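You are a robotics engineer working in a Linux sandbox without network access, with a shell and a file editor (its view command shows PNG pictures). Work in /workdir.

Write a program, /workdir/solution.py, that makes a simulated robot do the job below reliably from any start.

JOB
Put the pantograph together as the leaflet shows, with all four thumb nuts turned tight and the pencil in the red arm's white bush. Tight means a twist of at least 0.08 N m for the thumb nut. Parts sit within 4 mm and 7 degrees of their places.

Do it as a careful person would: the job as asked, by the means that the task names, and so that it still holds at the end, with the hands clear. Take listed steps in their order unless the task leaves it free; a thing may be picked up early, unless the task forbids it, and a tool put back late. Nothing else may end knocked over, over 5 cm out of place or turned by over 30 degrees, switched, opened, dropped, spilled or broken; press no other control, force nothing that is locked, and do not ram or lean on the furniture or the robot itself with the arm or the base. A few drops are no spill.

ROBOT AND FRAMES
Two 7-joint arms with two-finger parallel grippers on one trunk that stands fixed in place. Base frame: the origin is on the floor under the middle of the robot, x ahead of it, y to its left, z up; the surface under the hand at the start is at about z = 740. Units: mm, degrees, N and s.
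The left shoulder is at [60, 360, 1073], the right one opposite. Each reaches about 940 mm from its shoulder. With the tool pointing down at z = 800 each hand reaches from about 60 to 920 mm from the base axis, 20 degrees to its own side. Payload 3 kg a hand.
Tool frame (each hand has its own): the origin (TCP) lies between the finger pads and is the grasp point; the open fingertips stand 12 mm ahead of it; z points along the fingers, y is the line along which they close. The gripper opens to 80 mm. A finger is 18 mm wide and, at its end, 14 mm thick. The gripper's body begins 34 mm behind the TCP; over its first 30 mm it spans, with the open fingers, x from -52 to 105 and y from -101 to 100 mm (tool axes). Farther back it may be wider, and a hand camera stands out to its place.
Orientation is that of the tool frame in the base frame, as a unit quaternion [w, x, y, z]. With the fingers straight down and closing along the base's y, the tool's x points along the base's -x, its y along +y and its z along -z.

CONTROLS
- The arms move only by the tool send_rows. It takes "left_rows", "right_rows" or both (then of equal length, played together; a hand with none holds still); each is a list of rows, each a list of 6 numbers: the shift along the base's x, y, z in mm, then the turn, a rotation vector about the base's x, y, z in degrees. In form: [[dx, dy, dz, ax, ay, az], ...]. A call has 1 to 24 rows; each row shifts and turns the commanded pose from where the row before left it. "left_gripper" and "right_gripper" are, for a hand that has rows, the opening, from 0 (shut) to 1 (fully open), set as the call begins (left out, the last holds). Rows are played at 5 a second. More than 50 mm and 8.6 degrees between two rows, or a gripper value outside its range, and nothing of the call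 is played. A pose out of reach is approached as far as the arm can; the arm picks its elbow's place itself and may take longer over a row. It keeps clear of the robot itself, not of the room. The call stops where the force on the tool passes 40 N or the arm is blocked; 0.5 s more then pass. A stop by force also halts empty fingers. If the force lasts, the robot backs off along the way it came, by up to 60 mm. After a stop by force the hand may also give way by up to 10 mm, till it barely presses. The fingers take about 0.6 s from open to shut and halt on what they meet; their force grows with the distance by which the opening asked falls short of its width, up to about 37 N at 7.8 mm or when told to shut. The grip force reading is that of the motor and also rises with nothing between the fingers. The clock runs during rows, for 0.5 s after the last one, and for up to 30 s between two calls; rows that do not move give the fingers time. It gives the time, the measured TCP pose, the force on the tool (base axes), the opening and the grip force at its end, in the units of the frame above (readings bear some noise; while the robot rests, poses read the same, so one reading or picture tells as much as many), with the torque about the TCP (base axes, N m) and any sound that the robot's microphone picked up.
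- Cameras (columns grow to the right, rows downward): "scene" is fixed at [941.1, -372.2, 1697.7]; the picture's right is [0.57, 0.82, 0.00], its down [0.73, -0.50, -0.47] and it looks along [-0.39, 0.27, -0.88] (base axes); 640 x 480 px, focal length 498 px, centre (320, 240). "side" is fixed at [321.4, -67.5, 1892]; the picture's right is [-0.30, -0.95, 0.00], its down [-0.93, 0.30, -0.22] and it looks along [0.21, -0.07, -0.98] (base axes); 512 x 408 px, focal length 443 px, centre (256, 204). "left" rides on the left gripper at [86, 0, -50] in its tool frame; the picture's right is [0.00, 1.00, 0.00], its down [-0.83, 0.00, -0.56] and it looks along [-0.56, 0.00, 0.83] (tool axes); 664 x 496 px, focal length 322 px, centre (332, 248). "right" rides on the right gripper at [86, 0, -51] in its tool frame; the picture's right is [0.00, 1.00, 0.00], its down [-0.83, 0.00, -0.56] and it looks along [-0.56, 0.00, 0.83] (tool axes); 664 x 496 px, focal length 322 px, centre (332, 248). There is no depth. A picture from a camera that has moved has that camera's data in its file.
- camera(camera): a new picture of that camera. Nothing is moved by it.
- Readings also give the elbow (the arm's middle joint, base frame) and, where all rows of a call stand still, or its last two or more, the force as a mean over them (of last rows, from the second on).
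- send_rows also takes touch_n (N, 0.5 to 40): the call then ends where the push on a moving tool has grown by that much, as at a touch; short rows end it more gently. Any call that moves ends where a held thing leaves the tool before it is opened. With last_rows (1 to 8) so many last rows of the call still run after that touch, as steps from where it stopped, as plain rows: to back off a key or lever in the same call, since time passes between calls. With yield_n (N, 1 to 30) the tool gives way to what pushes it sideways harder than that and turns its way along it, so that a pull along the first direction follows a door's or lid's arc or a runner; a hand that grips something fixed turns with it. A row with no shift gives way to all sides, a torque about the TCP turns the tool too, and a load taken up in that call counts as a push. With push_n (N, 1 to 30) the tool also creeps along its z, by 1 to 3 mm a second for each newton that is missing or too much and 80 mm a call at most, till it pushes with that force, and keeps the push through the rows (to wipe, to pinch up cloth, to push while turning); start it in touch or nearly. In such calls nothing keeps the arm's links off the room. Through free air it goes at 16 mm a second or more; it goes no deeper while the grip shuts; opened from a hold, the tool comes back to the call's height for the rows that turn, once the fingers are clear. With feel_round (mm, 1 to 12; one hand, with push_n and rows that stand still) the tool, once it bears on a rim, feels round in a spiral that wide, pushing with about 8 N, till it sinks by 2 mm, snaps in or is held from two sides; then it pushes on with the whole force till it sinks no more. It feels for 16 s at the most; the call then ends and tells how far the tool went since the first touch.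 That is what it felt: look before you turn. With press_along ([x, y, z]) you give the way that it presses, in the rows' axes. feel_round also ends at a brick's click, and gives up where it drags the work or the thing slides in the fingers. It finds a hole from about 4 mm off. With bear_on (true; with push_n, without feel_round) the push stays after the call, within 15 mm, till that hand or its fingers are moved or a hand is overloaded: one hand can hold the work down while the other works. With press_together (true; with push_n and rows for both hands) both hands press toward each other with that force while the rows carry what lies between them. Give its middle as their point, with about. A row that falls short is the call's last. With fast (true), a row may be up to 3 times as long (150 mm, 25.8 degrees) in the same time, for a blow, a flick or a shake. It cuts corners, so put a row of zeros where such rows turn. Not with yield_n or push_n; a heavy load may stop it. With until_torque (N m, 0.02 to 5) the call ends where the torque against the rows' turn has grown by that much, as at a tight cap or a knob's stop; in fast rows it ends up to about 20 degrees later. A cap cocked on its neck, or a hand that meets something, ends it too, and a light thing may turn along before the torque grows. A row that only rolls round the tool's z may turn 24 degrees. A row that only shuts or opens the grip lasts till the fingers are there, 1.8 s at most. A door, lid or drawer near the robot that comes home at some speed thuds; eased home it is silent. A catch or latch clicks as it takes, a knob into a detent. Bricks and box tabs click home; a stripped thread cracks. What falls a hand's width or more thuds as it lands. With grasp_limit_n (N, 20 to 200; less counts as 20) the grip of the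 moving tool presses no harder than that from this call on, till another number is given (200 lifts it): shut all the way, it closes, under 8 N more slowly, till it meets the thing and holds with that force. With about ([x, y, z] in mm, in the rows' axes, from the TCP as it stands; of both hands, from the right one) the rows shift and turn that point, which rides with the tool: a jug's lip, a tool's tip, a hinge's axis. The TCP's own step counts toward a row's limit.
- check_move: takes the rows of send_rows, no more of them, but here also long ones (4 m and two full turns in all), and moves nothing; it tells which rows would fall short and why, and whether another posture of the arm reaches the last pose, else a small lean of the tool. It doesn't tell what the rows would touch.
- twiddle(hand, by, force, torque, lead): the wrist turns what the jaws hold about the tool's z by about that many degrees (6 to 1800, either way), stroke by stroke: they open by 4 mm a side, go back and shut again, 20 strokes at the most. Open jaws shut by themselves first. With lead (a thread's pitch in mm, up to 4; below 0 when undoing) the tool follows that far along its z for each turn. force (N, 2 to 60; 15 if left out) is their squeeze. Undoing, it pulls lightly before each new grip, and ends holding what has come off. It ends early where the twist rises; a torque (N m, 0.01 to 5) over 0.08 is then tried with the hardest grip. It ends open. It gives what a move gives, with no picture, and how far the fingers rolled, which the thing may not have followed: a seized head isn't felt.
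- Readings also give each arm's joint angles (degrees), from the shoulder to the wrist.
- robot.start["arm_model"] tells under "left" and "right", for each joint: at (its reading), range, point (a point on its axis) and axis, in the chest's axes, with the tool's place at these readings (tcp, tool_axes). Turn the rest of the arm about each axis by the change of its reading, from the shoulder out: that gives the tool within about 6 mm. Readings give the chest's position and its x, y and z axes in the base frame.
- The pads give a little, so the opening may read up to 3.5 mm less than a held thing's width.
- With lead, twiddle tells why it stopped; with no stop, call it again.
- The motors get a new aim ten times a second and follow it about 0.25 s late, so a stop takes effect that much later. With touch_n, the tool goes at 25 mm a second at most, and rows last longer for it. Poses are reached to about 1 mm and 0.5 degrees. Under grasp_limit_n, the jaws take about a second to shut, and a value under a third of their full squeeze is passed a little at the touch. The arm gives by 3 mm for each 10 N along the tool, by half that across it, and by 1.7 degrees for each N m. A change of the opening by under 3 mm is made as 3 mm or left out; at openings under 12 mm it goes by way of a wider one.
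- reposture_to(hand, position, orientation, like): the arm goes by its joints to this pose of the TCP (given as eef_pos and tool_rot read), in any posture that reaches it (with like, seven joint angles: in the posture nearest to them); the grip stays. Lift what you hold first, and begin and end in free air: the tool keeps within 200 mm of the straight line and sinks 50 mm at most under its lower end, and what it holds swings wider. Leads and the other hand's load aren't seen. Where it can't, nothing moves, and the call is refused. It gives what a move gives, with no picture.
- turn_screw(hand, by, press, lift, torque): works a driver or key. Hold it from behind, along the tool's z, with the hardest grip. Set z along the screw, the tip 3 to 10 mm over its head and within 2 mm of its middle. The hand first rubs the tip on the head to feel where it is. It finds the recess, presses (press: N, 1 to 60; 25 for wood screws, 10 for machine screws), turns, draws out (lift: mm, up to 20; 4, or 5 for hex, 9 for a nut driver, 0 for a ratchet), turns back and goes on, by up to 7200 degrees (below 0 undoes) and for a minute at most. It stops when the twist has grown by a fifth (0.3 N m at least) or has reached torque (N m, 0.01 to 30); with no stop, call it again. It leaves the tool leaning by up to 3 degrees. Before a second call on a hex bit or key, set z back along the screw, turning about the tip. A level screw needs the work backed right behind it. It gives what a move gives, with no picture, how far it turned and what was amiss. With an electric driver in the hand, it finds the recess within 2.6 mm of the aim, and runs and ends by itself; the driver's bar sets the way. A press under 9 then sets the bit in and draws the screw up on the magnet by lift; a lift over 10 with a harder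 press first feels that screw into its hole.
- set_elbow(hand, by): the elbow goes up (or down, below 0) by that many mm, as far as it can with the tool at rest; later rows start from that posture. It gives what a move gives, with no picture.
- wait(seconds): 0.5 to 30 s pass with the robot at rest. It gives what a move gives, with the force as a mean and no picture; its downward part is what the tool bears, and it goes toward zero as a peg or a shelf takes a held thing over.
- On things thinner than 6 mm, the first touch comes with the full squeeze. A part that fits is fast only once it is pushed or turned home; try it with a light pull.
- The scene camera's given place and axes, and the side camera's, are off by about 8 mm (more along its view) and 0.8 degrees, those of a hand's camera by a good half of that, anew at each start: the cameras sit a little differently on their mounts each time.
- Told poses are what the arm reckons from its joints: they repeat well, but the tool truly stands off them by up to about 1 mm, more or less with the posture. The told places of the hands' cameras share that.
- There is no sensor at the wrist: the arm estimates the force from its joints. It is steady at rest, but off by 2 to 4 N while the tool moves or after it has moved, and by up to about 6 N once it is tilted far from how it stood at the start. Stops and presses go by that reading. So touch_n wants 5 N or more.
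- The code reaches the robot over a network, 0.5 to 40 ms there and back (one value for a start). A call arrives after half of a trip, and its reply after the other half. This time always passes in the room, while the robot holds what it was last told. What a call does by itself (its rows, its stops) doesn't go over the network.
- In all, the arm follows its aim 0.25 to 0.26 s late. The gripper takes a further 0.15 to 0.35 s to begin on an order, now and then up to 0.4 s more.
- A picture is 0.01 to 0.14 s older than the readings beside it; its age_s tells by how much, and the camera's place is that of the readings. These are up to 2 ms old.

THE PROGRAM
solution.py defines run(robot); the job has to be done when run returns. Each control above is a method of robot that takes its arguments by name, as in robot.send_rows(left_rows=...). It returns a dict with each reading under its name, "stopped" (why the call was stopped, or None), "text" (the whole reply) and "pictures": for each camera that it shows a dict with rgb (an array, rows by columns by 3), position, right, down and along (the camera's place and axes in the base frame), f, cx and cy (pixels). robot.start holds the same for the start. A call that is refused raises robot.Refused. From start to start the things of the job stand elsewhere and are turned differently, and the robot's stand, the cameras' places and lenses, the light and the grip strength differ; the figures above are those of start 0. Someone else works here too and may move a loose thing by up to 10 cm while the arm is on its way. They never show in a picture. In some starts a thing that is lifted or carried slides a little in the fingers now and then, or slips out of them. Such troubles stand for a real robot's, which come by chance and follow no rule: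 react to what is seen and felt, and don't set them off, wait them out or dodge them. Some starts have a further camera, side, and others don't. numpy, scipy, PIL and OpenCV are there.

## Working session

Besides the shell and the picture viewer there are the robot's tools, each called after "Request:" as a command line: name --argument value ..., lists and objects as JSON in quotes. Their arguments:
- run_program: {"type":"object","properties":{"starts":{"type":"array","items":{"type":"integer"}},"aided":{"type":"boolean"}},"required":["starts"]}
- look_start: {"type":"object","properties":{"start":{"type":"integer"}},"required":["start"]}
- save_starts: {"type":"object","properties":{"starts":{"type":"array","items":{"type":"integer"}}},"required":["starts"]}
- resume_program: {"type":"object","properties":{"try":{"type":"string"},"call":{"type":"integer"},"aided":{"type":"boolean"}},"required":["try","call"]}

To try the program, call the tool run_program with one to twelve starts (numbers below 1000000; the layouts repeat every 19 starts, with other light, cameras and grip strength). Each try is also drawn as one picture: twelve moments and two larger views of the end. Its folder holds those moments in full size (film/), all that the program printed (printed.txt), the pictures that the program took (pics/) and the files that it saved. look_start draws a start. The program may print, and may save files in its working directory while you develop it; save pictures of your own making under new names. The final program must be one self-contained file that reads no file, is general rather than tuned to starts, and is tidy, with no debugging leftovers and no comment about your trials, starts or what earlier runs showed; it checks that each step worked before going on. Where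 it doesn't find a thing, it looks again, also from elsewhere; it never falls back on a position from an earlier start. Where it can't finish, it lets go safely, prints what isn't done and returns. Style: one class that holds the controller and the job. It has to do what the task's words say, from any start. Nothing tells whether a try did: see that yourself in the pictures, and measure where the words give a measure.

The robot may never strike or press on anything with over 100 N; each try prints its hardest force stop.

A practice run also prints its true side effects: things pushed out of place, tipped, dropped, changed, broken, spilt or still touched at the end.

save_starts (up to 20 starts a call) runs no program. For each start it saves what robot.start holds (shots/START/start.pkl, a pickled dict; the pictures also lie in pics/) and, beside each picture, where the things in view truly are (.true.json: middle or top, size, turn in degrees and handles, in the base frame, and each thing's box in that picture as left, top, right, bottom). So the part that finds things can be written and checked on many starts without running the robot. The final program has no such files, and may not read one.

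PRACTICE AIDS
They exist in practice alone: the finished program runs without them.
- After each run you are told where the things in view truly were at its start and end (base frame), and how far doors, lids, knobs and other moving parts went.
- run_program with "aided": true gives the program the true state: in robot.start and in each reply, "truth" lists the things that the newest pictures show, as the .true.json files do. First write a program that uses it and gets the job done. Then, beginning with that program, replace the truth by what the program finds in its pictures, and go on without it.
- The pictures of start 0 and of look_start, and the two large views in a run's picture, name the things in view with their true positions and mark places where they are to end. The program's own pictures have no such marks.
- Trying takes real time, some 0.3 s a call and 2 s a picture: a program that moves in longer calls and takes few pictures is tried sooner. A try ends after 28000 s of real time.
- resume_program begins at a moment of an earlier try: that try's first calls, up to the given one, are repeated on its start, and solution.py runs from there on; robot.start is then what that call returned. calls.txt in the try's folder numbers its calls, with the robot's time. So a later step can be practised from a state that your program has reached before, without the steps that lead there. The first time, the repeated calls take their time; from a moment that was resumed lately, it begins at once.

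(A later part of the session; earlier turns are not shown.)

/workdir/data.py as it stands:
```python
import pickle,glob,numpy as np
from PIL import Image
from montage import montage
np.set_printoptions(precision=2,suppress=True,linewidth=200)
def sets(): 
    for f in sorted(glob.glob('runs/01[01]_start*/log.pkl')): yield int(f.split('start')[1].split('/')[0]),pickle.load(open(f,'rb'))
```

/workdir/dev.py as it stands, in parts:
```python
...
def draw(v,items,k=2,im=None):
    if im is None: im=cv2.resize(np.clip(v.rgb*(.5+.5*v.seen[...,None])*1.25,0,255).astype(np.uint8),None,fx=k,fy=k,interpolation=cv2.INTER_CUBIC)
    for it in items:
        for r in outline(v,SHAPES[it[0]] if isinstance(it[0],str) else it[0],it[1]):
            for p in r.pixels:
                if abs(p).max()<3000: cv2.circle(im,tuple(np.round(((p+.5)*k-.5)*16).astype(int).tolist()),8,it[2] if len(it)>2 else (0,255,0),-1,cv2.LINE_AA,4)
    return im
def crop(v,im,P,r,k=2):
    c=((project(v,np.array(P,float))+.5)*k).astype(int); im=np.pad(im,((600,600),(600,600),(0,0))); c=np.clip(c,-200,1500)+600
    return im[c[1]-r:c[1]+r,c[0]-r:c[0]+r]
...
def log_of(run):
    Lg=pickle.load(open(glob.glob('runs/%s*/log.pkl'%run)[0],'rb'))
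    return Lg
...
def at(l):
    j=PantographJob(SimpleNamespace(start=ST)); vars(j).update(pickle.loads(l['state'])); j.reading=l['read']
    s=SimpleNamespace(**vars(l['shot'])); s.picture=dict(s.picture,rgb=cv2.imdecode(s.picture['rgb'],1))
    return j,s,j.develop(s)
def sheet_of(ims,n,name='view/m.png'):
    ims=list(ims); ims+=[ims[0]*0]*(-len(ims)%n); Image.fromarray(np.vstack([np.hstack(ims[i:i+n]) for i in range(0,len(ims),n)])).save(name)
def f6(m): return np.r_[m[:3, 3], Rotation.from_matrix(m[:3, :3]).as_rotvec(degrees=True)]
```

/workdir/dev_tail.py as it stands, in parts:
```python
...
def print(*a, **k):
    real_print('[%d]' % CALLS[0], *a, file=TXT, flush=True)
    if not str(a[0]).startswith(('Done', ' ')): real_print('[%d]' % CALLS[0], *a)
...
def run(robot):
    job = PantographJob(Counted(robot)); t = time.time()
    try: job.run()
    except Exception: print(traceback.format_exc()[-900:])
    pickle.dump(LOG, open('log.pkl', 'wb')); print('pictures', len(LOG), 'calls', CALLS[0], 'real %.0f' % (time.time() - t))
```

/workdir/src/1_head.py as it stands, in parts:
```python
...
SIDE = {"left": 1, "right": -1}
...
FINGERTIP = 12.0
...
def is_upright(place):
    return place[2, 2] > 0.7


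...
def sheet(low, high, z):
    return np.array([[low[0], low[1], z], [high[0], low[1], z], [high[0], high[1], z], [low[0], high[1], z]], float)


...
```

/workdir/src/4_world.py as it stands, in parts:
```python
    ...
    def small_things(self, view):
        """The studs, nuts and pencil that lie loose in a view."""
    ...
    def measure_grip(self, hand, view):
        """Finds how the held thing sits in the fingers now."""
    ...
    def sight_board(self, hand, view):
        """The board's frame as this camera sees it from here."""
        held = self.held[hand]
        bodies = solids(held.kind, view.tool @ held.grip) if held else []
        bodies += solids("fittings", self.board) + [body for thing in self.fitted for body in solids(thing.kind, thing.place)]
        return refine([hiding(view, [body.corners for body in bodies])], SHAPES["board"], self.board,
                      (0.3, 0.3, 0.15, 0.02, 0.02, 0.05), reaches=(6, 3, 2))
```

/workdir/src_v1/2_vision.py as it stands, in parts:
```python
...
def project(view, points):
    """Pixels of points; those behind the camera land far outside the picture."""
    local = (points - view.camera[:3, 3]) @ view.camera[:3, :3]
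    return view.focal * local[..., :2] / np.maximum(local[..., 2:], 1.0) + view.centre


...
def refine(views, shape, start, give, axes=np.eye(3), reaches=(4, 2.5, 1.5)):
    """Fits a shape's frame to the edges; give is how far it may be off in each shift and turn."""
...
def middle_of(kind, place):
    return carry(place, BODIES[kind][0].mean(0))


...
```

```bash
cd /workdir && sh() { awk -F'[][]' -v a=$2 -v b=$3 '$2>=a && $2<=b' runs/$1*/log.txt | grep -v "board off" | sed 's/; the commanded pose is now the measured one//; s/stopped in row/row/' | cut -c1-170; }; declare -f sh > sh.sh; echo 48; sh 014_start48 50 80; echo ...; sh 014_start48 160 211; echo 55; sh 014_start55 50 235
```

```text
48
[50]   99s in place True [-1.2  0.   0.3 -0.4 -0.6 -0.1] 0.57
[50] Done: the stud in the far pocket
[52]   102s grasp stud left [ 579.6 -112.6  764.1    0.    -0.   -28.3] fit w 16.0 27.0 cost 4.4 score 0.83 J3 2
[55]   110s lowered, left -0.6 [-0.1  0.6  0.1 -0.   0.2] F [-1.3, -0.5, 2.7] 
[56]   111s closed 15.2 21.6
[58] the stud in the left pocket: the stud slipped out of the fingers
[62]   125s grasp stud right [716.  -90.1 776.1   0.   -0.    0. ] move w 6.0 17.0 cost 14.3 score 0.64 J3 -0
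[68]   134s lowered, left -0.3 [ 0.   0.  -0.1 -0.5  0. ] F [-0.6, -3.1, 0.7] 
[69]   135s closed 5.1 20.9
[70]   137s set down right
[72]   144s lowered, left 1.4 [ 0.   0.4 -0.1  0.1  0. ] F [-0.4, -1.2, 2.8] row 18 (right
[77]   156s grasp stud left [497.7  37.6 778.7   0.   -0.   24. ] fit w 16.0 27.0 cost 4.2 score 0.63 J3 10
...
[160]   295s closed 17.6 21.0
[163]   300s grip change [-0.4  0.2  2.5 -0.   0.1 -0.2] score 0.58 open 17.2
[165]   305s lowered, left 0.3 [-0.   0.3 -0.4 -0.2  0. ] F [-1.7, -1.0, 2.4] 
[168]   308s in place True [-0.2  0.4  0.7 -0.1 -0.1 -0.2] 0.55
[168] Done: the long plain arm
[170]   311s grasp short arm left [478.7 435.2 763.1   0.   -0.   -9.2] fit w 18.0 29.0 cost 3.0 score 0.90 J3 -12
[176]   319s lowered, left -1.1 [ 0.2  0.2  0.1 -0.  -0.2] F [0.3, -1.4, 3.2] 
[177]   320s closed 17.6 20.7
[180]   325s grip change [ 0.7  0.2  0.1  0.1 -0.4 -0. ] score 0.30 open 17.2
[186]   332s lowered, left 27.5 [ 0.5 -0.6 -0.4 -0.2 -0.1] F [-0.4, -0.5, 1.5] row 6 (left h
[187]   349s FEEL None
[188]   350s lowered, left 27.2 [-0.2  0.5 -0.5 -0.2 -0.3] F [-0.4, -0.8, 1.5] row 3 (left h
[191]   352s grip change [ 0.  -0.  -0.2  0.  -0.2 -0.1] score 0.38 open 17.2
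[197]   359s lowered, left 27.3 [ 0.  -0.1 -0.1 -0.7 -0.2] F [-1.6, -0.9, 2.4] row 5 (left h
[198]   376s FEEL None
[199]   378s lowered, left 27.0 [-0.4  0.5 -0.2 -0.5 -0.4] F [0.4, -1.6, 1.4] row 5 (left h
[202]   380s grip change [ 0.1  0.  -0.3  0.1  0.2  0. ] score 0.48 open 17.2
[208]   387s lowered, left 27.6 [ 0.6 -0.3 -0.3 -0.5  0.1] F [2.2, -0.9, 2.1] row 6 (left h
[209]   404s FEEL None
[210]   405s lowered, left 26.8 [-0.4  0.7 -0.2 -0.3  0.1] F [0.0, -0.6, 0.9] row 4 (left h
[211] the lower short arm: the short arm did not go into its place
55
[52]   103s grasp stud right [ 451.1 -297.9  763.9    0.    -0.    41.9] fit w 16.0 27.0 cost 5.5 score 0.80 J3 -12
[58]   113s lowered, left 0.2 [-0.9 -0.   0.2  0.1 -0.2] F [1.6, -0.6, -0.8] 
[59]   114s closed 15.2 31.3
[62]   120s grip change [ -1.    0.3   4.    0.6 -15.1  -0. ] score 0.49 open 15.2
[65]   127s grip change [-0.1 -0.2 -0.2  0.2  0.2  0. ] score 0.52 open 15.2
[71]   135s lowered, left 6.6 [-0.6  0.3 -0.5 -0.3 -0.2] F [0.8, 0.4, 1.3] row 10 (right
[72]   141s FEEL row 3 (right hand): it sank and bears again, or is held from two sides
[73]   142s lowered, left 6.1 [-0.5  0.1  0.5 -0.3  0.7] F [1.3, -0.1, 0.4] row 3 (right 
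[76]   144s grip change [ 0.   0.1  0.   0.3 -0.   0. ] score 0.47 open 15.2
[82]   152s lowered, left 7.4 [-0.3  0.1  0.1 -0.   0.1] F [2.0, -1.0, 1.2] row 10 (right
[83]   159s FEEL row 3 (right hand): it sank and bears again, or is held from two sides
[84]   160s lowered, left 6.0 [-0.1  0.3  0.3  0.2  0.8] F [-1.0, -1.2, 0.7] row 4 (right 
[87]   162s grip change [-0.1 -0.1 -0.  -0.   0.3 -0. ] score 0.49 open 15.2
[93]   169s lowered, left 6.7 [ 0.4 -0.   0.   0.4 -0.1] F [1.1, -0.9, 1.9] row 8 (right 
[94]   175s FEEL row 3 (right hand): it sank and bears again, or is held from two sides
[95]   177s lowered, left 6.3 [0.  0.2 0.2 0.  0.5] F [1.7, -0.5, -0.1] row 5 (right 
[96] the stud in the left pocket: the stud did not go into its place
[97]   179s set down right
[99]   186s lowered, left 0.7 [-0.2  0.1 -0.   0.1  0.1] F [2.6, -0.4, -0.4] 
[105]   200s grasp stud left [354.8  87.4 778.4   0.   -0.    0.1] fit w 16.0 27.0 cost 4.2 score 0.55 J3 10
[108]   207s lowered, left 0.9 [-0.3 -0.5  0.   0.2 -0.2] F [1.1, -0.1, 1.4] 
[109]   208s closed 15.2 31.0
[112]   212s grip change [-0.2  0.1  0.4  0.   0.4  0. ] score 0.39 open 15.2
[118]   220s lowered, left 3.1 [ 0.7 -0.1  0.   0.  -0.1] F [0.5, 0.7, 0.5] row 10 (left 
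[121]   223s in place True [-0.2 -1.  -1.2  0.9 -0.5 -0. ] 0.64
[121] Done: the stud in the left pocket
[123]   225s grasp stud left [593.9 177.8 767.9   0.   -0.    5.1] fit w 16.0 27.0 cost 7.4 score 0.68 J3 -1
[129]   235s lowered, left 0.5 [ 0.2  0.   0.3  0.2 -0.1] F [1.2, 0.5, 0.9] 
[130]   236s closed 14.9 31.3
[133]   239s grip change [-0.2  0.1  0.4 -0.   0.4  0. ] score 0.46 open 14.9
[139]   248s lowered, left 2.2 [ 1.2 -0.5 -0.1  0.3  0.2] F [1.1, 0.8, 1.6] row 13 (left 
[142]   250s in place True [-0.2 -1.3 -1.2  0.7 -0.   0. ] 0.65
[142] Done: the stud in the right pocket
[147]   263s grasp stud right [513.  -28.2 763.9   0.   -0.   59.8] fit w 16.0 21.0 cost 7.2 score 0.77 J3 23
[149]   268s lowered, left 1.2 [-0.8  0.1  0.1 -0.1 -0.1] F [0.9, -0.3, 0.8] 
[151]   270s closed 15.2 30.6
[154]   275s grip change [-0.3  0.4 -2.3  0.1  0.8 -0.1] score 0.42 open 15.2
[160]   283s lowered, left 4.6 [-0.5  0.  -0.1 -0.1  0.3] F [1.0, 0.1, 1.1] row 11 (right
[161]   289s FEEL row 3 (right hand): it sank and bears again, or is held from two sides
[162]   290s lowered, left 4.5 [-0.1  0.2  0.2  0.2  0.2] F [0.5, 0.3, 0.1] row 5 (right 
[163] the stud in the near pocket: the stud can't be put in its place from this grip
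[164]   293s set down right
[166]   299s lowered, left 3.4 [0.3 1.2 0.1 0.  0. ] F [1.9, 1.0, 0.8] row 16 (right
[170]   303s grasp stud right [348.1  89.7 778.4   0.   -0.   90. ] fit w 16.0 27.0 cost 4.3 score 0.59 J3 33
[172]   309s lowered, left 0.4 [-0.9  0.3  0.1 -0.1  0. ] F [0.1, 2.1, 0.6] 
[173]   310s closed 15.2 31.1
[176]   314s grip change [-0.   0.4 -1.8  0.  -0.1  0. ] score 0.42 open 15.2
[182]   322s lowered, left 5.0 [-0.2  0.3  0.   0.3 -0.3] F [1.0, 0.3, -0.4] row 11 (right
[183]   328s FEEL row 3 (right hand): it sank and bears again, or is held from two sides
[184]   330s lowered, left 5.1 [0.  0.1 0.3 0.  0.3] F [1.9, 0.7, 0.3] row 4 (right 
[187]   332s grip change [-0.  0.  0.  0. -0.  0.] score 0.43 open 15.2
[193]   340s lowered, left 4.6 [-0.1 -0.5  0.  -0.   0.1] F [1.4, 1.4, 0.7] row 12 (right
[194]   346s FEEL row 3 (right hand): it sank and bears again, or is held from two sides
[195]   347s lowered, left 4.6 [ 0.1  0.2  0.3 -0.3  0.3] F [1.5, 0.2, 0.3] row 4 (right 
[198]   349s grip change [-0.1 -0.   0.  -0.   0.1  0. ] score 0.43 open 15.2
[203]   355s lowered, left 11.8 [ 0.3 -0.3  0.  -0.   0.1] F [1.7, -0.1, -1.0] row 4 (right 
[204]   362s FEEL row 3 (right hand): it sank and bears again, or is held from two sides
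[205]   364s lowered, left 4.6 [-0.2  0.4  0.3 -0.3  0.2] F [0.8, 0.1, 0.2] row 4 (right 
[206] the stud in the near pocket: the stud did not go into its place
[207]   366s set down right
[209]   372s lowered, left 4.8 [ 1.  -0.4 -0.1 -0.1  0. ] F [0.7, 1.4, 1.0] row 16 (right
[214]   384s grasp stud left [347.6  87.2 778.4   0.   -0.   -0.1] fit w 16.0 27.0 cost 4.0 score 0.52 J3 22
[220]   393s lowered, left 0.2 [-0.1  0.4  0.1 -0.1 -0.1] F [0.9, 0.7, 0.8] 
[221]   394s closed 15.2 31.3
[224]   398s grip change [-0.6  0.  -0.   0.   1.4 -0. ] score 0.42 open 15.2
[230]   406s lowered, left 3.3 [-0.1  0.1 -0.   0.1  0. ] F [1.1, -0.4, 1.2] row 11 (left 
[233]   409s in place True [-0.1 -1.2 -1.1  0.5 -0.3  0.1] 0.68
[233] Done: the stud in the near pocket
[235]   412s grasp plain arm left [423.7 543.9 762.9   0.   -0.   31.9] fit w 18.0 29.0 cost 3.9 score 0.94 J3 -12
```

```bash
cd /workdir && cat > t9.py <<'E'
# usage: t9.py run:call[:r] ...   shows pictures with the model overlay
from dev import *
ims=[]; cache={}
for a in sys.argv[1:]:
    run,call,*r=a.split(':'); r=int(r[0]) if r else 0
    if run not in cache: cache={run:log_of(run)}
    l=min(cache[run],key=lambda l:abs(l['call']-int(call))); j,s,v=at(l); h=j.held[s.hand]; items=[]
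    if h:
        items.append((h.kind,v.tool@h.grip,(255,0,255))); j.measure_grip(s.hand,v); items.append((h.kind,v.tool@h.grip))
    items+=[(t.kind,t.place,(0,255,255)) for t in j.fitted]+[(t.kind,t.place,(255,255,0)) for t in j.loose]
    if j.board is not None: items.append(('board',j.board,(0,120,255)))
    print(run,l['call'],l['why'][-4:-1],s.hand,v.tool[:3,3])
    if r: im=cv2.resize(crop(v,draw(v,items,k=2),v.tool[:3,3]+v.tool[:3,2]*10,r),(496,496),interpolation=cv2.INTER_AREA); im=np.pad(im,((0,0),(84,84),(0,0)))
    else: im=draw(v,items,k=1)
    cv2.putText(im,'%s %d'%(run[-2:],l['call']),(5,20),0,.6,(255,255,0),2); ims.append(im)
sheet_of(ims,min(3,len(ims)))
E
python t9.py 014_start55:62:200 014_start55:65:200 014_start55:154:200 014_start55:176:200 014_start48:180 014_start48:191 014_start48:60 014_start45:197 014_start45:188
```

```text
014_start55 62 ['insert', 'bring_over', 'photograph'] right [487.27 256.17 791.39]
014_start55 65 ['insert', 'bring_over', 'photograph'] right [487.97 256.06 797.3 ]
014_start55 154 ['insert', 'bring_over', 'photograph'] right [414.28 180.25 791.78]
014_start55 176 ['insert', 'bring_over', 'photograph'] right [414.17 180.5  792.82]
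014_start48 180 ['insert', 'bring_over', 'photograph'] left [601.33  93.24 811.99]
014_start48 191 ['insert', 'bring_over', 'photograph'] left [601.08  92.62 811.25]
014_start48 62 ['approach', 'inspect', 'photograph'] right [716.1  -89.15 845.75]
014_start45 197 ['<lambda>', 'is_in_place', 'photograph'] left [547.7  166.8  849.03]
014_start45 188 ['insert', 'bring_over', 'photograph'] left [549.25 166.03 811.27]
```

View /workdir/view/m.png

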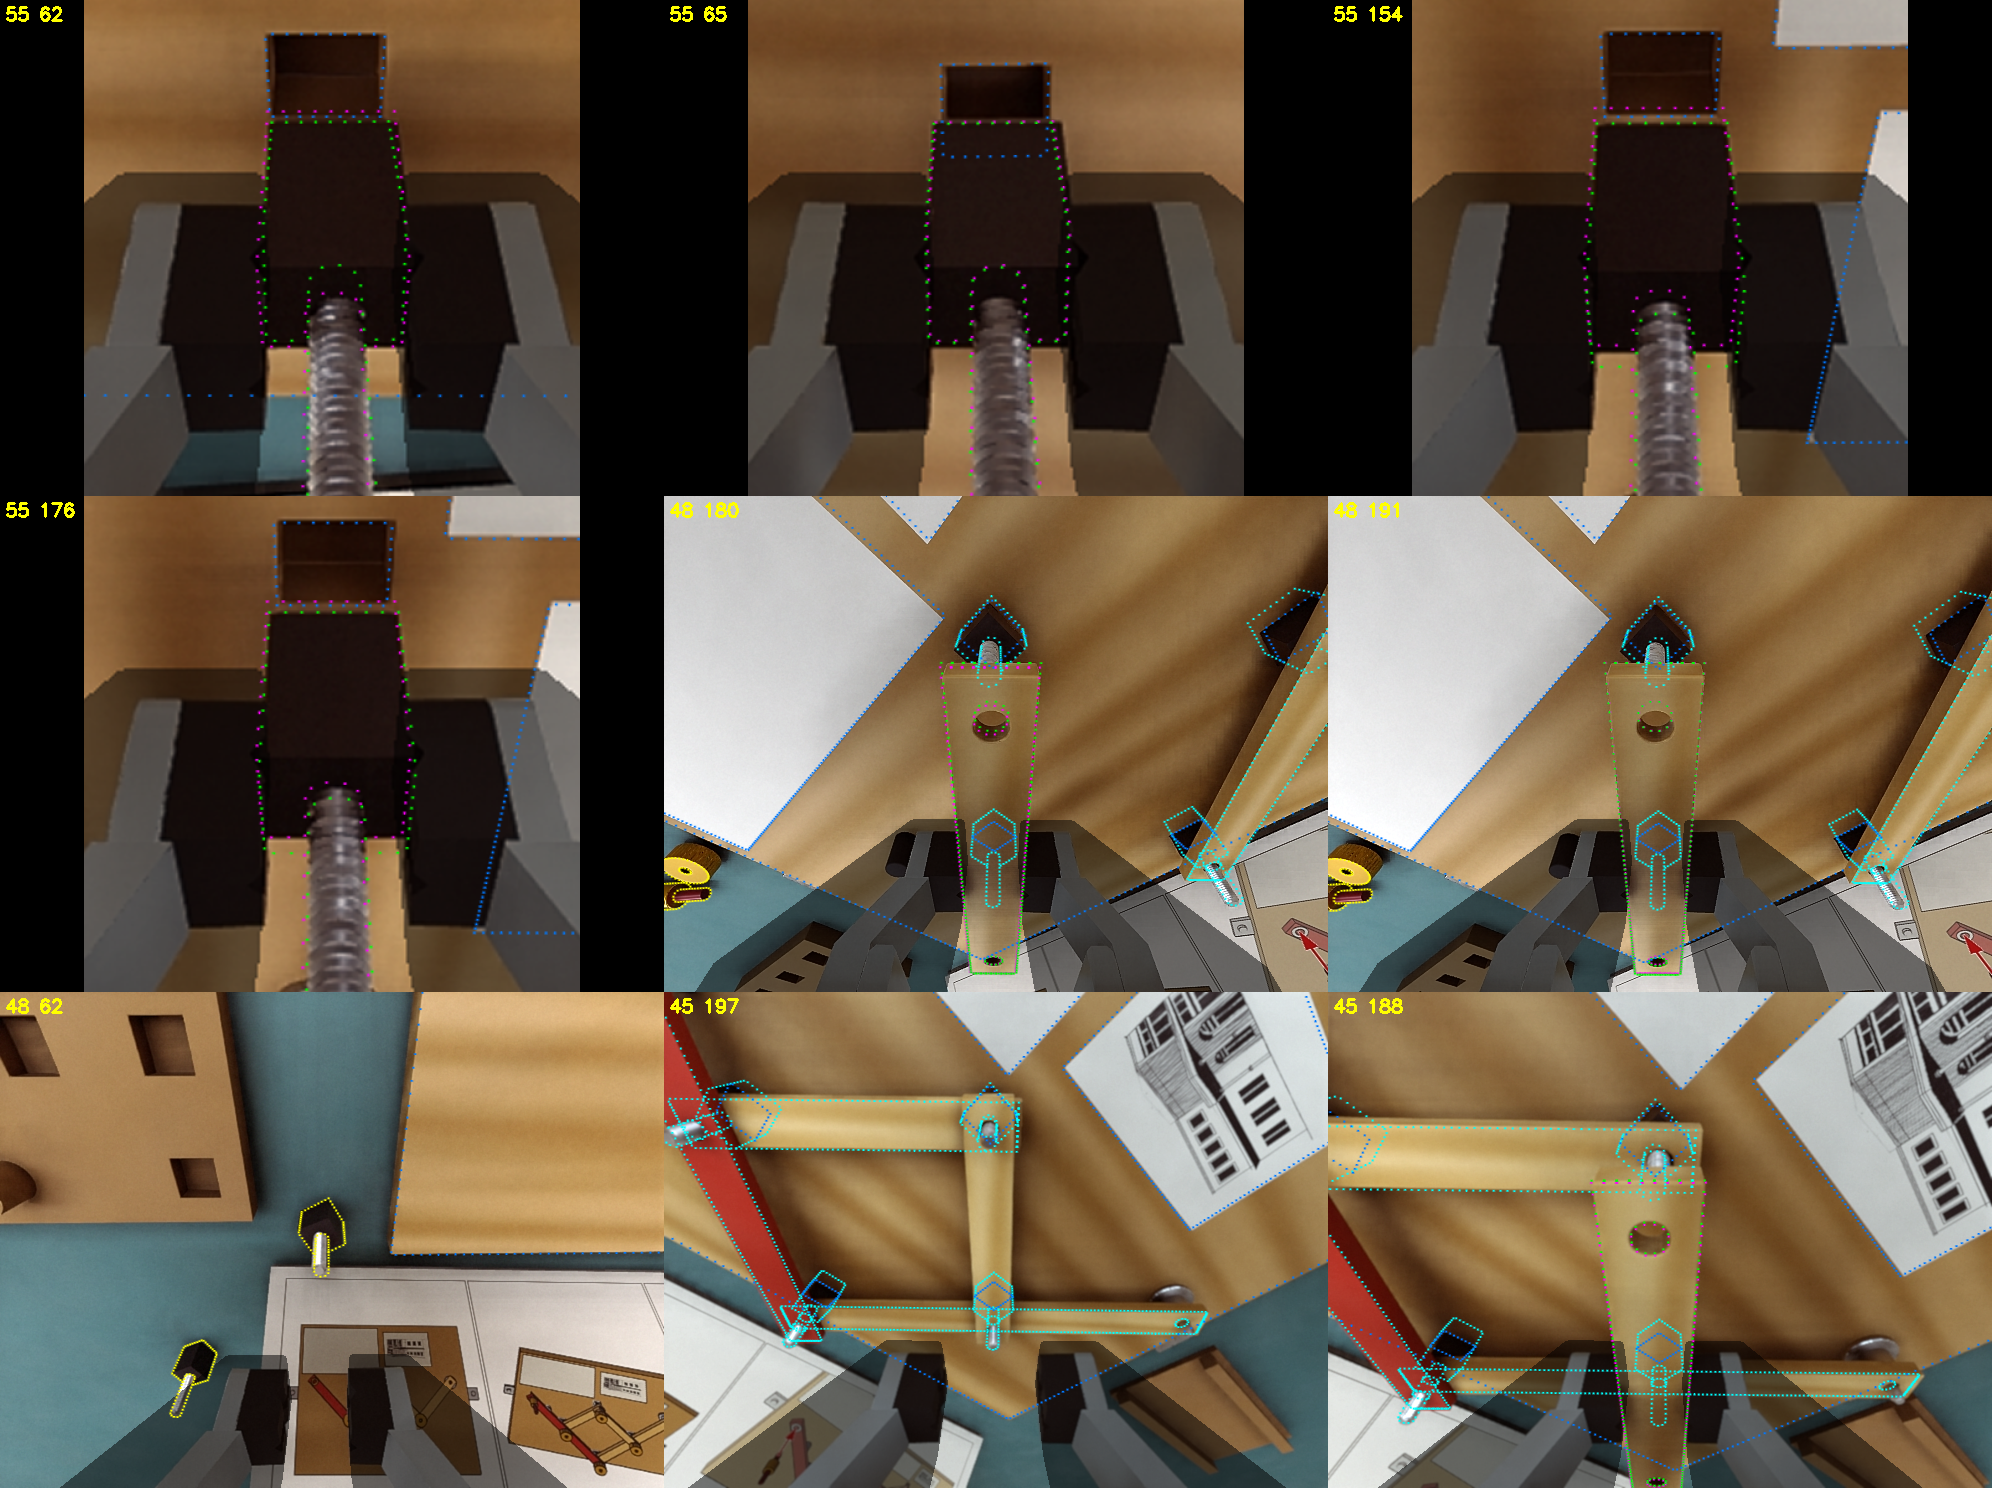

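```bash
cd /workdir && cat > t10.py <<'E'
from dev import *
import re
L=pickle.load(open('layouts.pkl','rb'))
for d in sorted(glob.glob(sys.argv[1])):
    s=int(d.split('start')[1]); Lg=pickle.load(open(d+'/log.pkl','rb')); st=pickle.loads(Lg[-1]['state'])
    hc=[t for t in L[s%19] if t['name']=='stud holder'][0]['centre']; T=np.array([hc[0]-100,hc[1]+325,754]) if s%19!=6 else np.array([613,-20,754])
    off={h:[] for h in SIDE}
    for l in Lg[13:75]:
        if 'bring_over' in l['why']:
            j,sh,v=at(l); off[sh.hand].append(f6(inv(j.board)@j.sight_board(sh.hand,v))[:3])
    print(s,'board-T',(st['board'][:3,3]-T).round(1),*['%s %s mount %s'%(h[0],np.mean(off[h],0).round(1) if off[h] else '',f6(st['mount'][h]).round(1)) for h in SIDE])
E
python t10.py 'runs/01[34]*'; grep -h "board off" runs/014_start48/log.txt | tail -4; grep -h -B3 "not seen in its" runs/014_start45/log.txt | cut -c1-150
```

```text
1 board-T [ 0.5 -0.5  0.1] l [-0.6 -0.3 -0.1] mount [-0.3  3.8  4.3  0.4 -0.1 -0.6] r [ 0. -0. -0.] mount [ 0.9  1.9  1.8  0.2  0.4 -0.2]
38 board-T [-1.2  0.5 -0.5] l  mount [ 1.8  4.1  3.8  0.  -0.1 -0. ] r [0.2 0.1 0.2] mount [-1.2  1.1 -6.   0.1 -0.1  0.2]
40 board-T [-0.2 -0.7 -1.4] l  mount [-3.1  3.3 -0.8 -0.   0.6  0.8] r  mount [-1.4 -2.7 -5.3  0.6  0.  -0.2]
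42 board-T [-0.8  1.1  0.3] l [ 2.3 -0.6 -0.5] mount [-0.5  1.3  5.  -0.2  0.6 -0.2] r [-0.3 -0.4 -0.4] mount [ 1.   0.   4.5  0.1 -0.1  0. ]
43 board-T [-0.3 -0.6  0.3] l [ 0.1  0.9 -0.4] mount [ 2.4 -1.3 -0.  -0.3  0.   0.6] r [-0.   0.1 -0.1] mount [-4.2  3.  -2.6  0.6  0.4 -0.1]
44 board-T [0.7 0.7 0.3] l [ 0.2 -1.3 -0. ] mount [-0.9  2.1  5.4 -0.2 -0.2 -0.1] r [ 0.1  0.  -0.1] mount [ -0.1   2.6 -13.1   0.3   0.1  -0.6]
45 board-T [-0.3 -0.7 -1.3] l [-0.9  0.3  0.6] mount [ 2.2 -1.   4.9 -0.  -0.4  0. ] r [ 0.2 -0.4 -0.2] mount [-4.3  1.1  3.8 -0.2  0.3  0.2]
46 board-T [0.4 0.9 0.4] l [ 0.7 -0.5 -0.2] mount [-1.7 -3.4  6.2  0.2  0.  -0.4] r [-0.2  0.2  0. ] mount [-3.9  1.6  8.8 -0.3 -0.2  0. ]
48 board-T [0.9 0.8 0.1] l [ 0.2 -1.3 -0.1] mount [ 1.4  4.2 -3.9  0.1 -0.3 -0.2] r [-0.7 -0.3 -0.1] mount [ 3.7 -1.9  8.3  1.   0.2  0.3]
49 board-T [ 0.7 -0.1  0.3] l [-1.6 -0.4  0. ] mount [ 1.6 -2.4  0.2 -0.4 -0.1  0. ] r [-0.1 -0.1  0.1] mount [-0.6 -0.3 -0.1 -0.   0.1  0.1]
53 board-T [ 0.9  1.1 -0.8] l  mount [-2.5  3.6 -0.9  0.2 -0.4 -0.1] r  mount [0. 0. 0. 0. 0. 0.]
54 board-T [ 0.1  0.8 -0.8] l [ 0.6 -1.3  0.3] mount [-0.5  2.2 -7.4  0.4 -0.2 -0.2] r [-0.1 -0.  -0. ] mount [ 1.  -7.5 10.  -0.3 -0.1  0.5]
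55 board-T [ 0.9  0.5 -0.1] l [-1.2 -1.2 -0. ] mount [-2.2  5.8 -5.4  0.   0.  -0. ] r [-0.3 -0.   0.1] mount [-1.4 -1.   5.   0.8  0.2  0. ]
[168]   308s board off [ 0.1 -1.3 -0.2  0.   0.   0. ]
[180]   325s board off [ 0.2 -1.3 -0.1  0.   0.   0. ]
[191]   352s board off [ 0.1 -1.3 -0.1  0.   0.   0. ]
[202]   380s board off [ 0.2 -1.4 -0.2  0.   0.   0. ]
[194]   312s lowered, left 2.9 [ 0.1 -0.6  0.2 -0.4  0.2] F [0.3, 0.3, 3.1] 
[197]   314s board off [-0.6  0.5  0.7  0.  -0.   0. ]
[197]   314s in place False [ 0.6 -0.2  1.1 -0.2  0.3 -0.2] 0.30
[197] the upper short arm: the short arm is not seen in its place
```

```bash
cd /workdir && cat > t11.py <<'E'
from dev import *
def tips(o):
    return [(None,sheet(lo,hi,FINGERTIP)) for s in (-1,1) for lo,hi in (((8.99,s*(o/2+1.5)),(9.01,s*(o/2+9))),((-7.5,s*o/2-.01),(7.5,s*o/2+.01)))]
ims=[]; R=[]
for d in sorted(glob.glob('runs/01[34]*')):
    Lg=pickle.load(open(d+'/log.pkl','rb')); st=Lg[-1]['state']
    for h in SIDE:
        V=[]
        for l in Lg[:13]:
            if l['shot'].hand==h:
                j,sh,v=at(dict(l,state=st)); v.seen=np.ones_like(v.seen); v.camera=inv(v.tool)@v.camera; V.append(v); o=sh.opening
        p=refine(V,tips(o),np.eye(4),(3,3,3,.01,.01,.01),reaches=(10,6,3,2)); R.append(f6(p)[:3]); print(d[-7:],h[0],o,f6(p)[:3],end=' | ')
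        if len(ims)<3: ims.append(draw(V[0],[(tips(o),p)],k=4)[1100:1750,550:2100])
    print()
print(np.median(R,0),np.std(R,0)); sheet_of([cv2.resize(i,None,fx=.8,fy=.8) for i in ims],1)
E
python t11.py
```

```text
_start1 l 80.1 [-3.02 -0.26 -0.11] | _start1 r 80.1 [-2.91 -0.14 -0.52] | 
start38 l 80.1 [-3.51 -0.14 -0.34] | start38 r 80.1 [-3.31  0.3  -0.07] | 
start40 l 80.0 [ 2.77 -0.09 -1.74] | start40 r 80.0 [-3.67  0.36  0.2 ] | 
start42 l 80.1 [-3.61  0.56  0.14] | start42 r 80.1 [-3.24  0.58 -0.28] | 
start43 l 79.9 [-2.96 -0.13  0.19] | start43 r 79.9 [-2.76 -0.4  -0.63] | 
start44 l 79.9 [-3.34  0.05 -0.46] | start44 r 79.9 [-1.89  0.08 -2.17] | 
start45 l 80.0 [-2.97  0.05 -0.57] | start45 r 80.0 [-3.   -0.38  0.96] | 
start46 l 80.0 [-3.35 -0.08  0.1 ] | start46 r 80.0 [-3.03 -0.25 -0.57] | 
start48 l 80.0 [-3.09  0.23 -0.34] | start48 r 80.0 [-3.28 -0.07 -0.52] | 
start49 l 79.9 [-2.97 -0.08 -0.44] | start49 r 79.9 [-3.04  0.03 -0.27] | 
start53 l 79.9 [-3.11 -0.    0.04] | start53 r 79.9 [-3.97  0.49  5.52] | 
start54 l 80.1 [-3.22 -0.1   0.08] | start54 r 80.1 [-3.45  0.47 -0.18] | 
start55 l 80.0 [-3.03  0.04 -0.42] | start55 r 80.0 [-3.28  0.34 -0.25] | 
[-3.1   0.02 -0.28] [1.2  0.28 1.27]
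```

View /workdir/view/m.png

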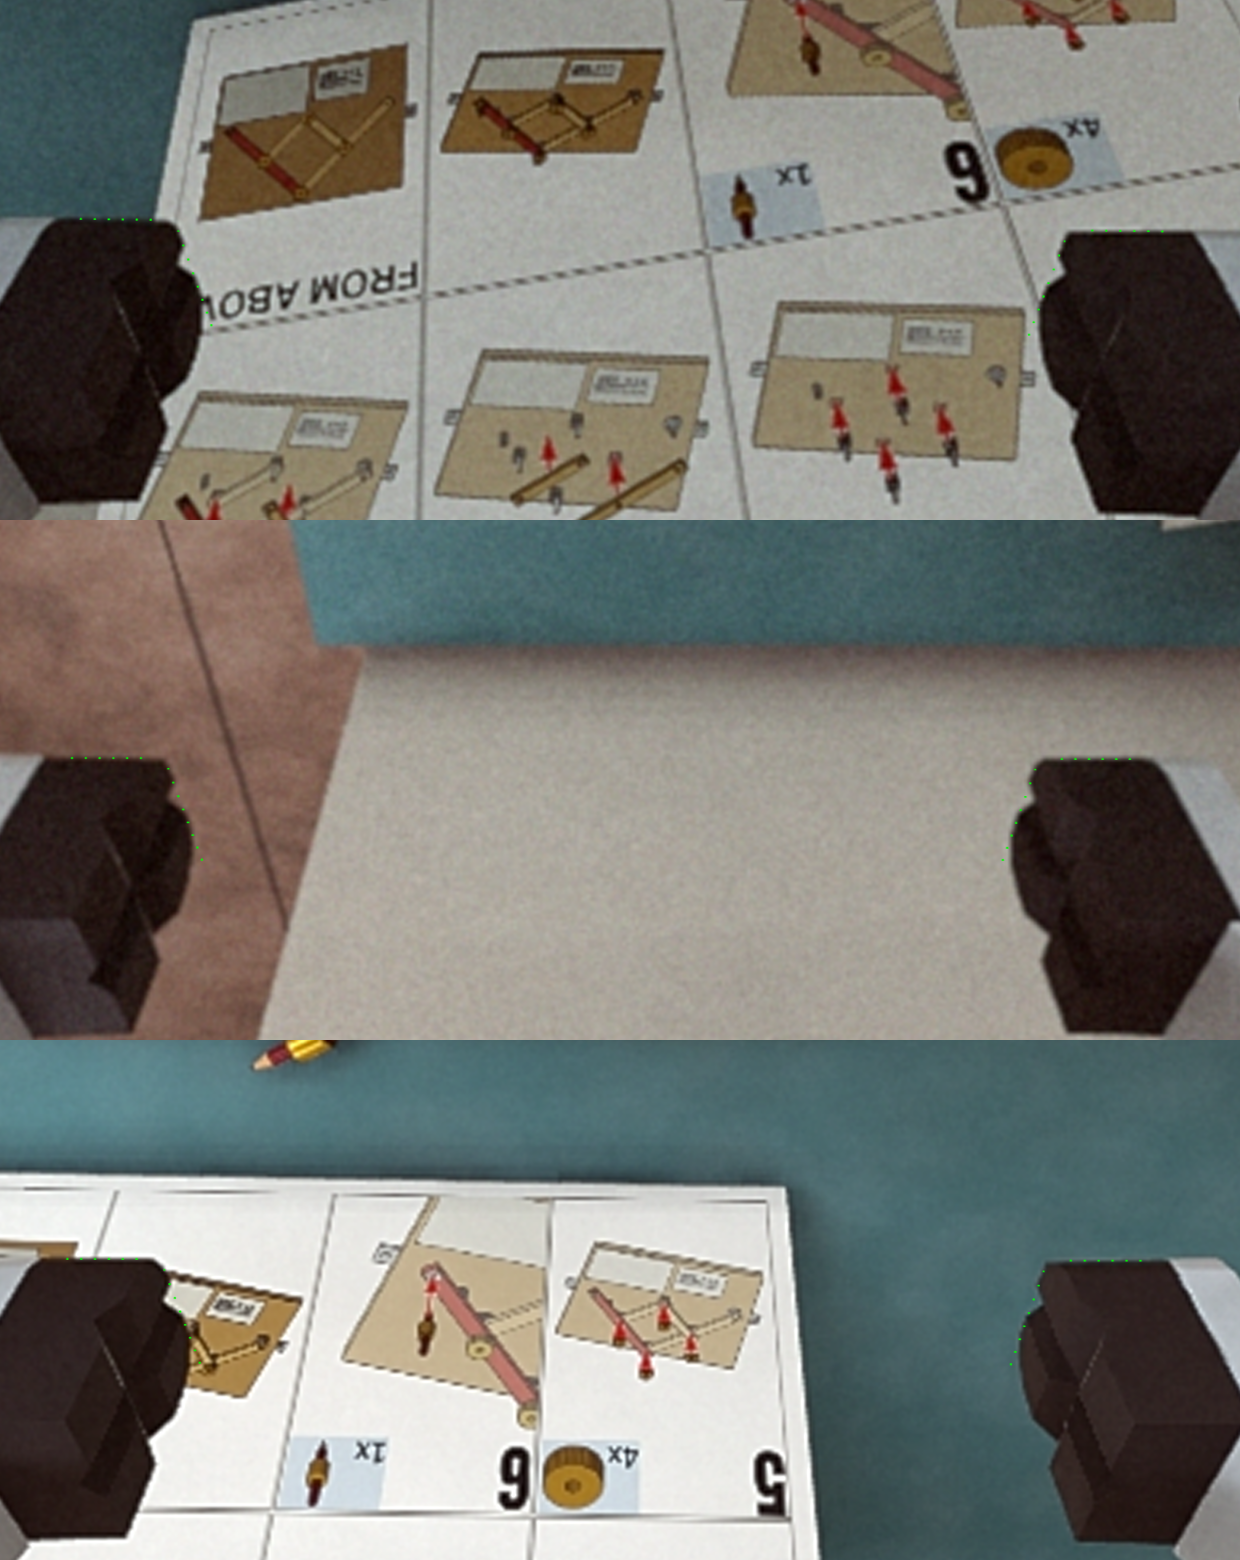

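```bash
cd /workdir && cat > t12.py <<'E'
from dev import *
ims=[]
def big(v,P,items,r=60,k=7):
    im=cv2.resize((255*np.clip(v.rgb/255*1.3,0,1)**.55).astype(np.uint8),None,fx=k,fy=k,interpolation=cv2.INTER_CUBIC)
    return crop(v,draw(v,items,k=k,im=im),P,r*k//2+50,k) if 0 else cr(v,draw(v,items,k=k,im=im),P,k)
def cr(v,im,P,k):
    c=((project(v,np.array(P,float))+.5)*k).astype(int); im=np.pad(im,((400,400),(400,400),(0,0))); c+=400; return im[c[1]-380:c[1]+380,c[0]-300:c[0]+300]
Lg=log_of('014_start46')
for l in Lg:
    j,s,v=at(l); h=j.held[s.hand]
    if 'upend' in l['why'] and h.kind=='stud': ims.append(big(v,middle_of('stud',v.tool@h.grip),[('stud',v.tool@h.grip)],k=6))
    if 'bring_over' in l['why'] and h.kind=='stud' and len(ims)<1: ims.append(big(v,middle_of('stud',v.tool@h.grip),[('stud',v.tool@h.grip)],k=6))
    if 'inspect' in l['why'] and l['call']<110:
        for t in j.small_things(v):
            if t.kind=='stud' and not is_upright(t.place) and norm(t.place[:3,3]-v.tool[:3,3])<110: ims.append(big(v,middle_of('stud',t.place),[('stud',t.place)],k=9))
sheet_of(ims[:3],3)
E
python t12.py
```

```text
(no output)
```

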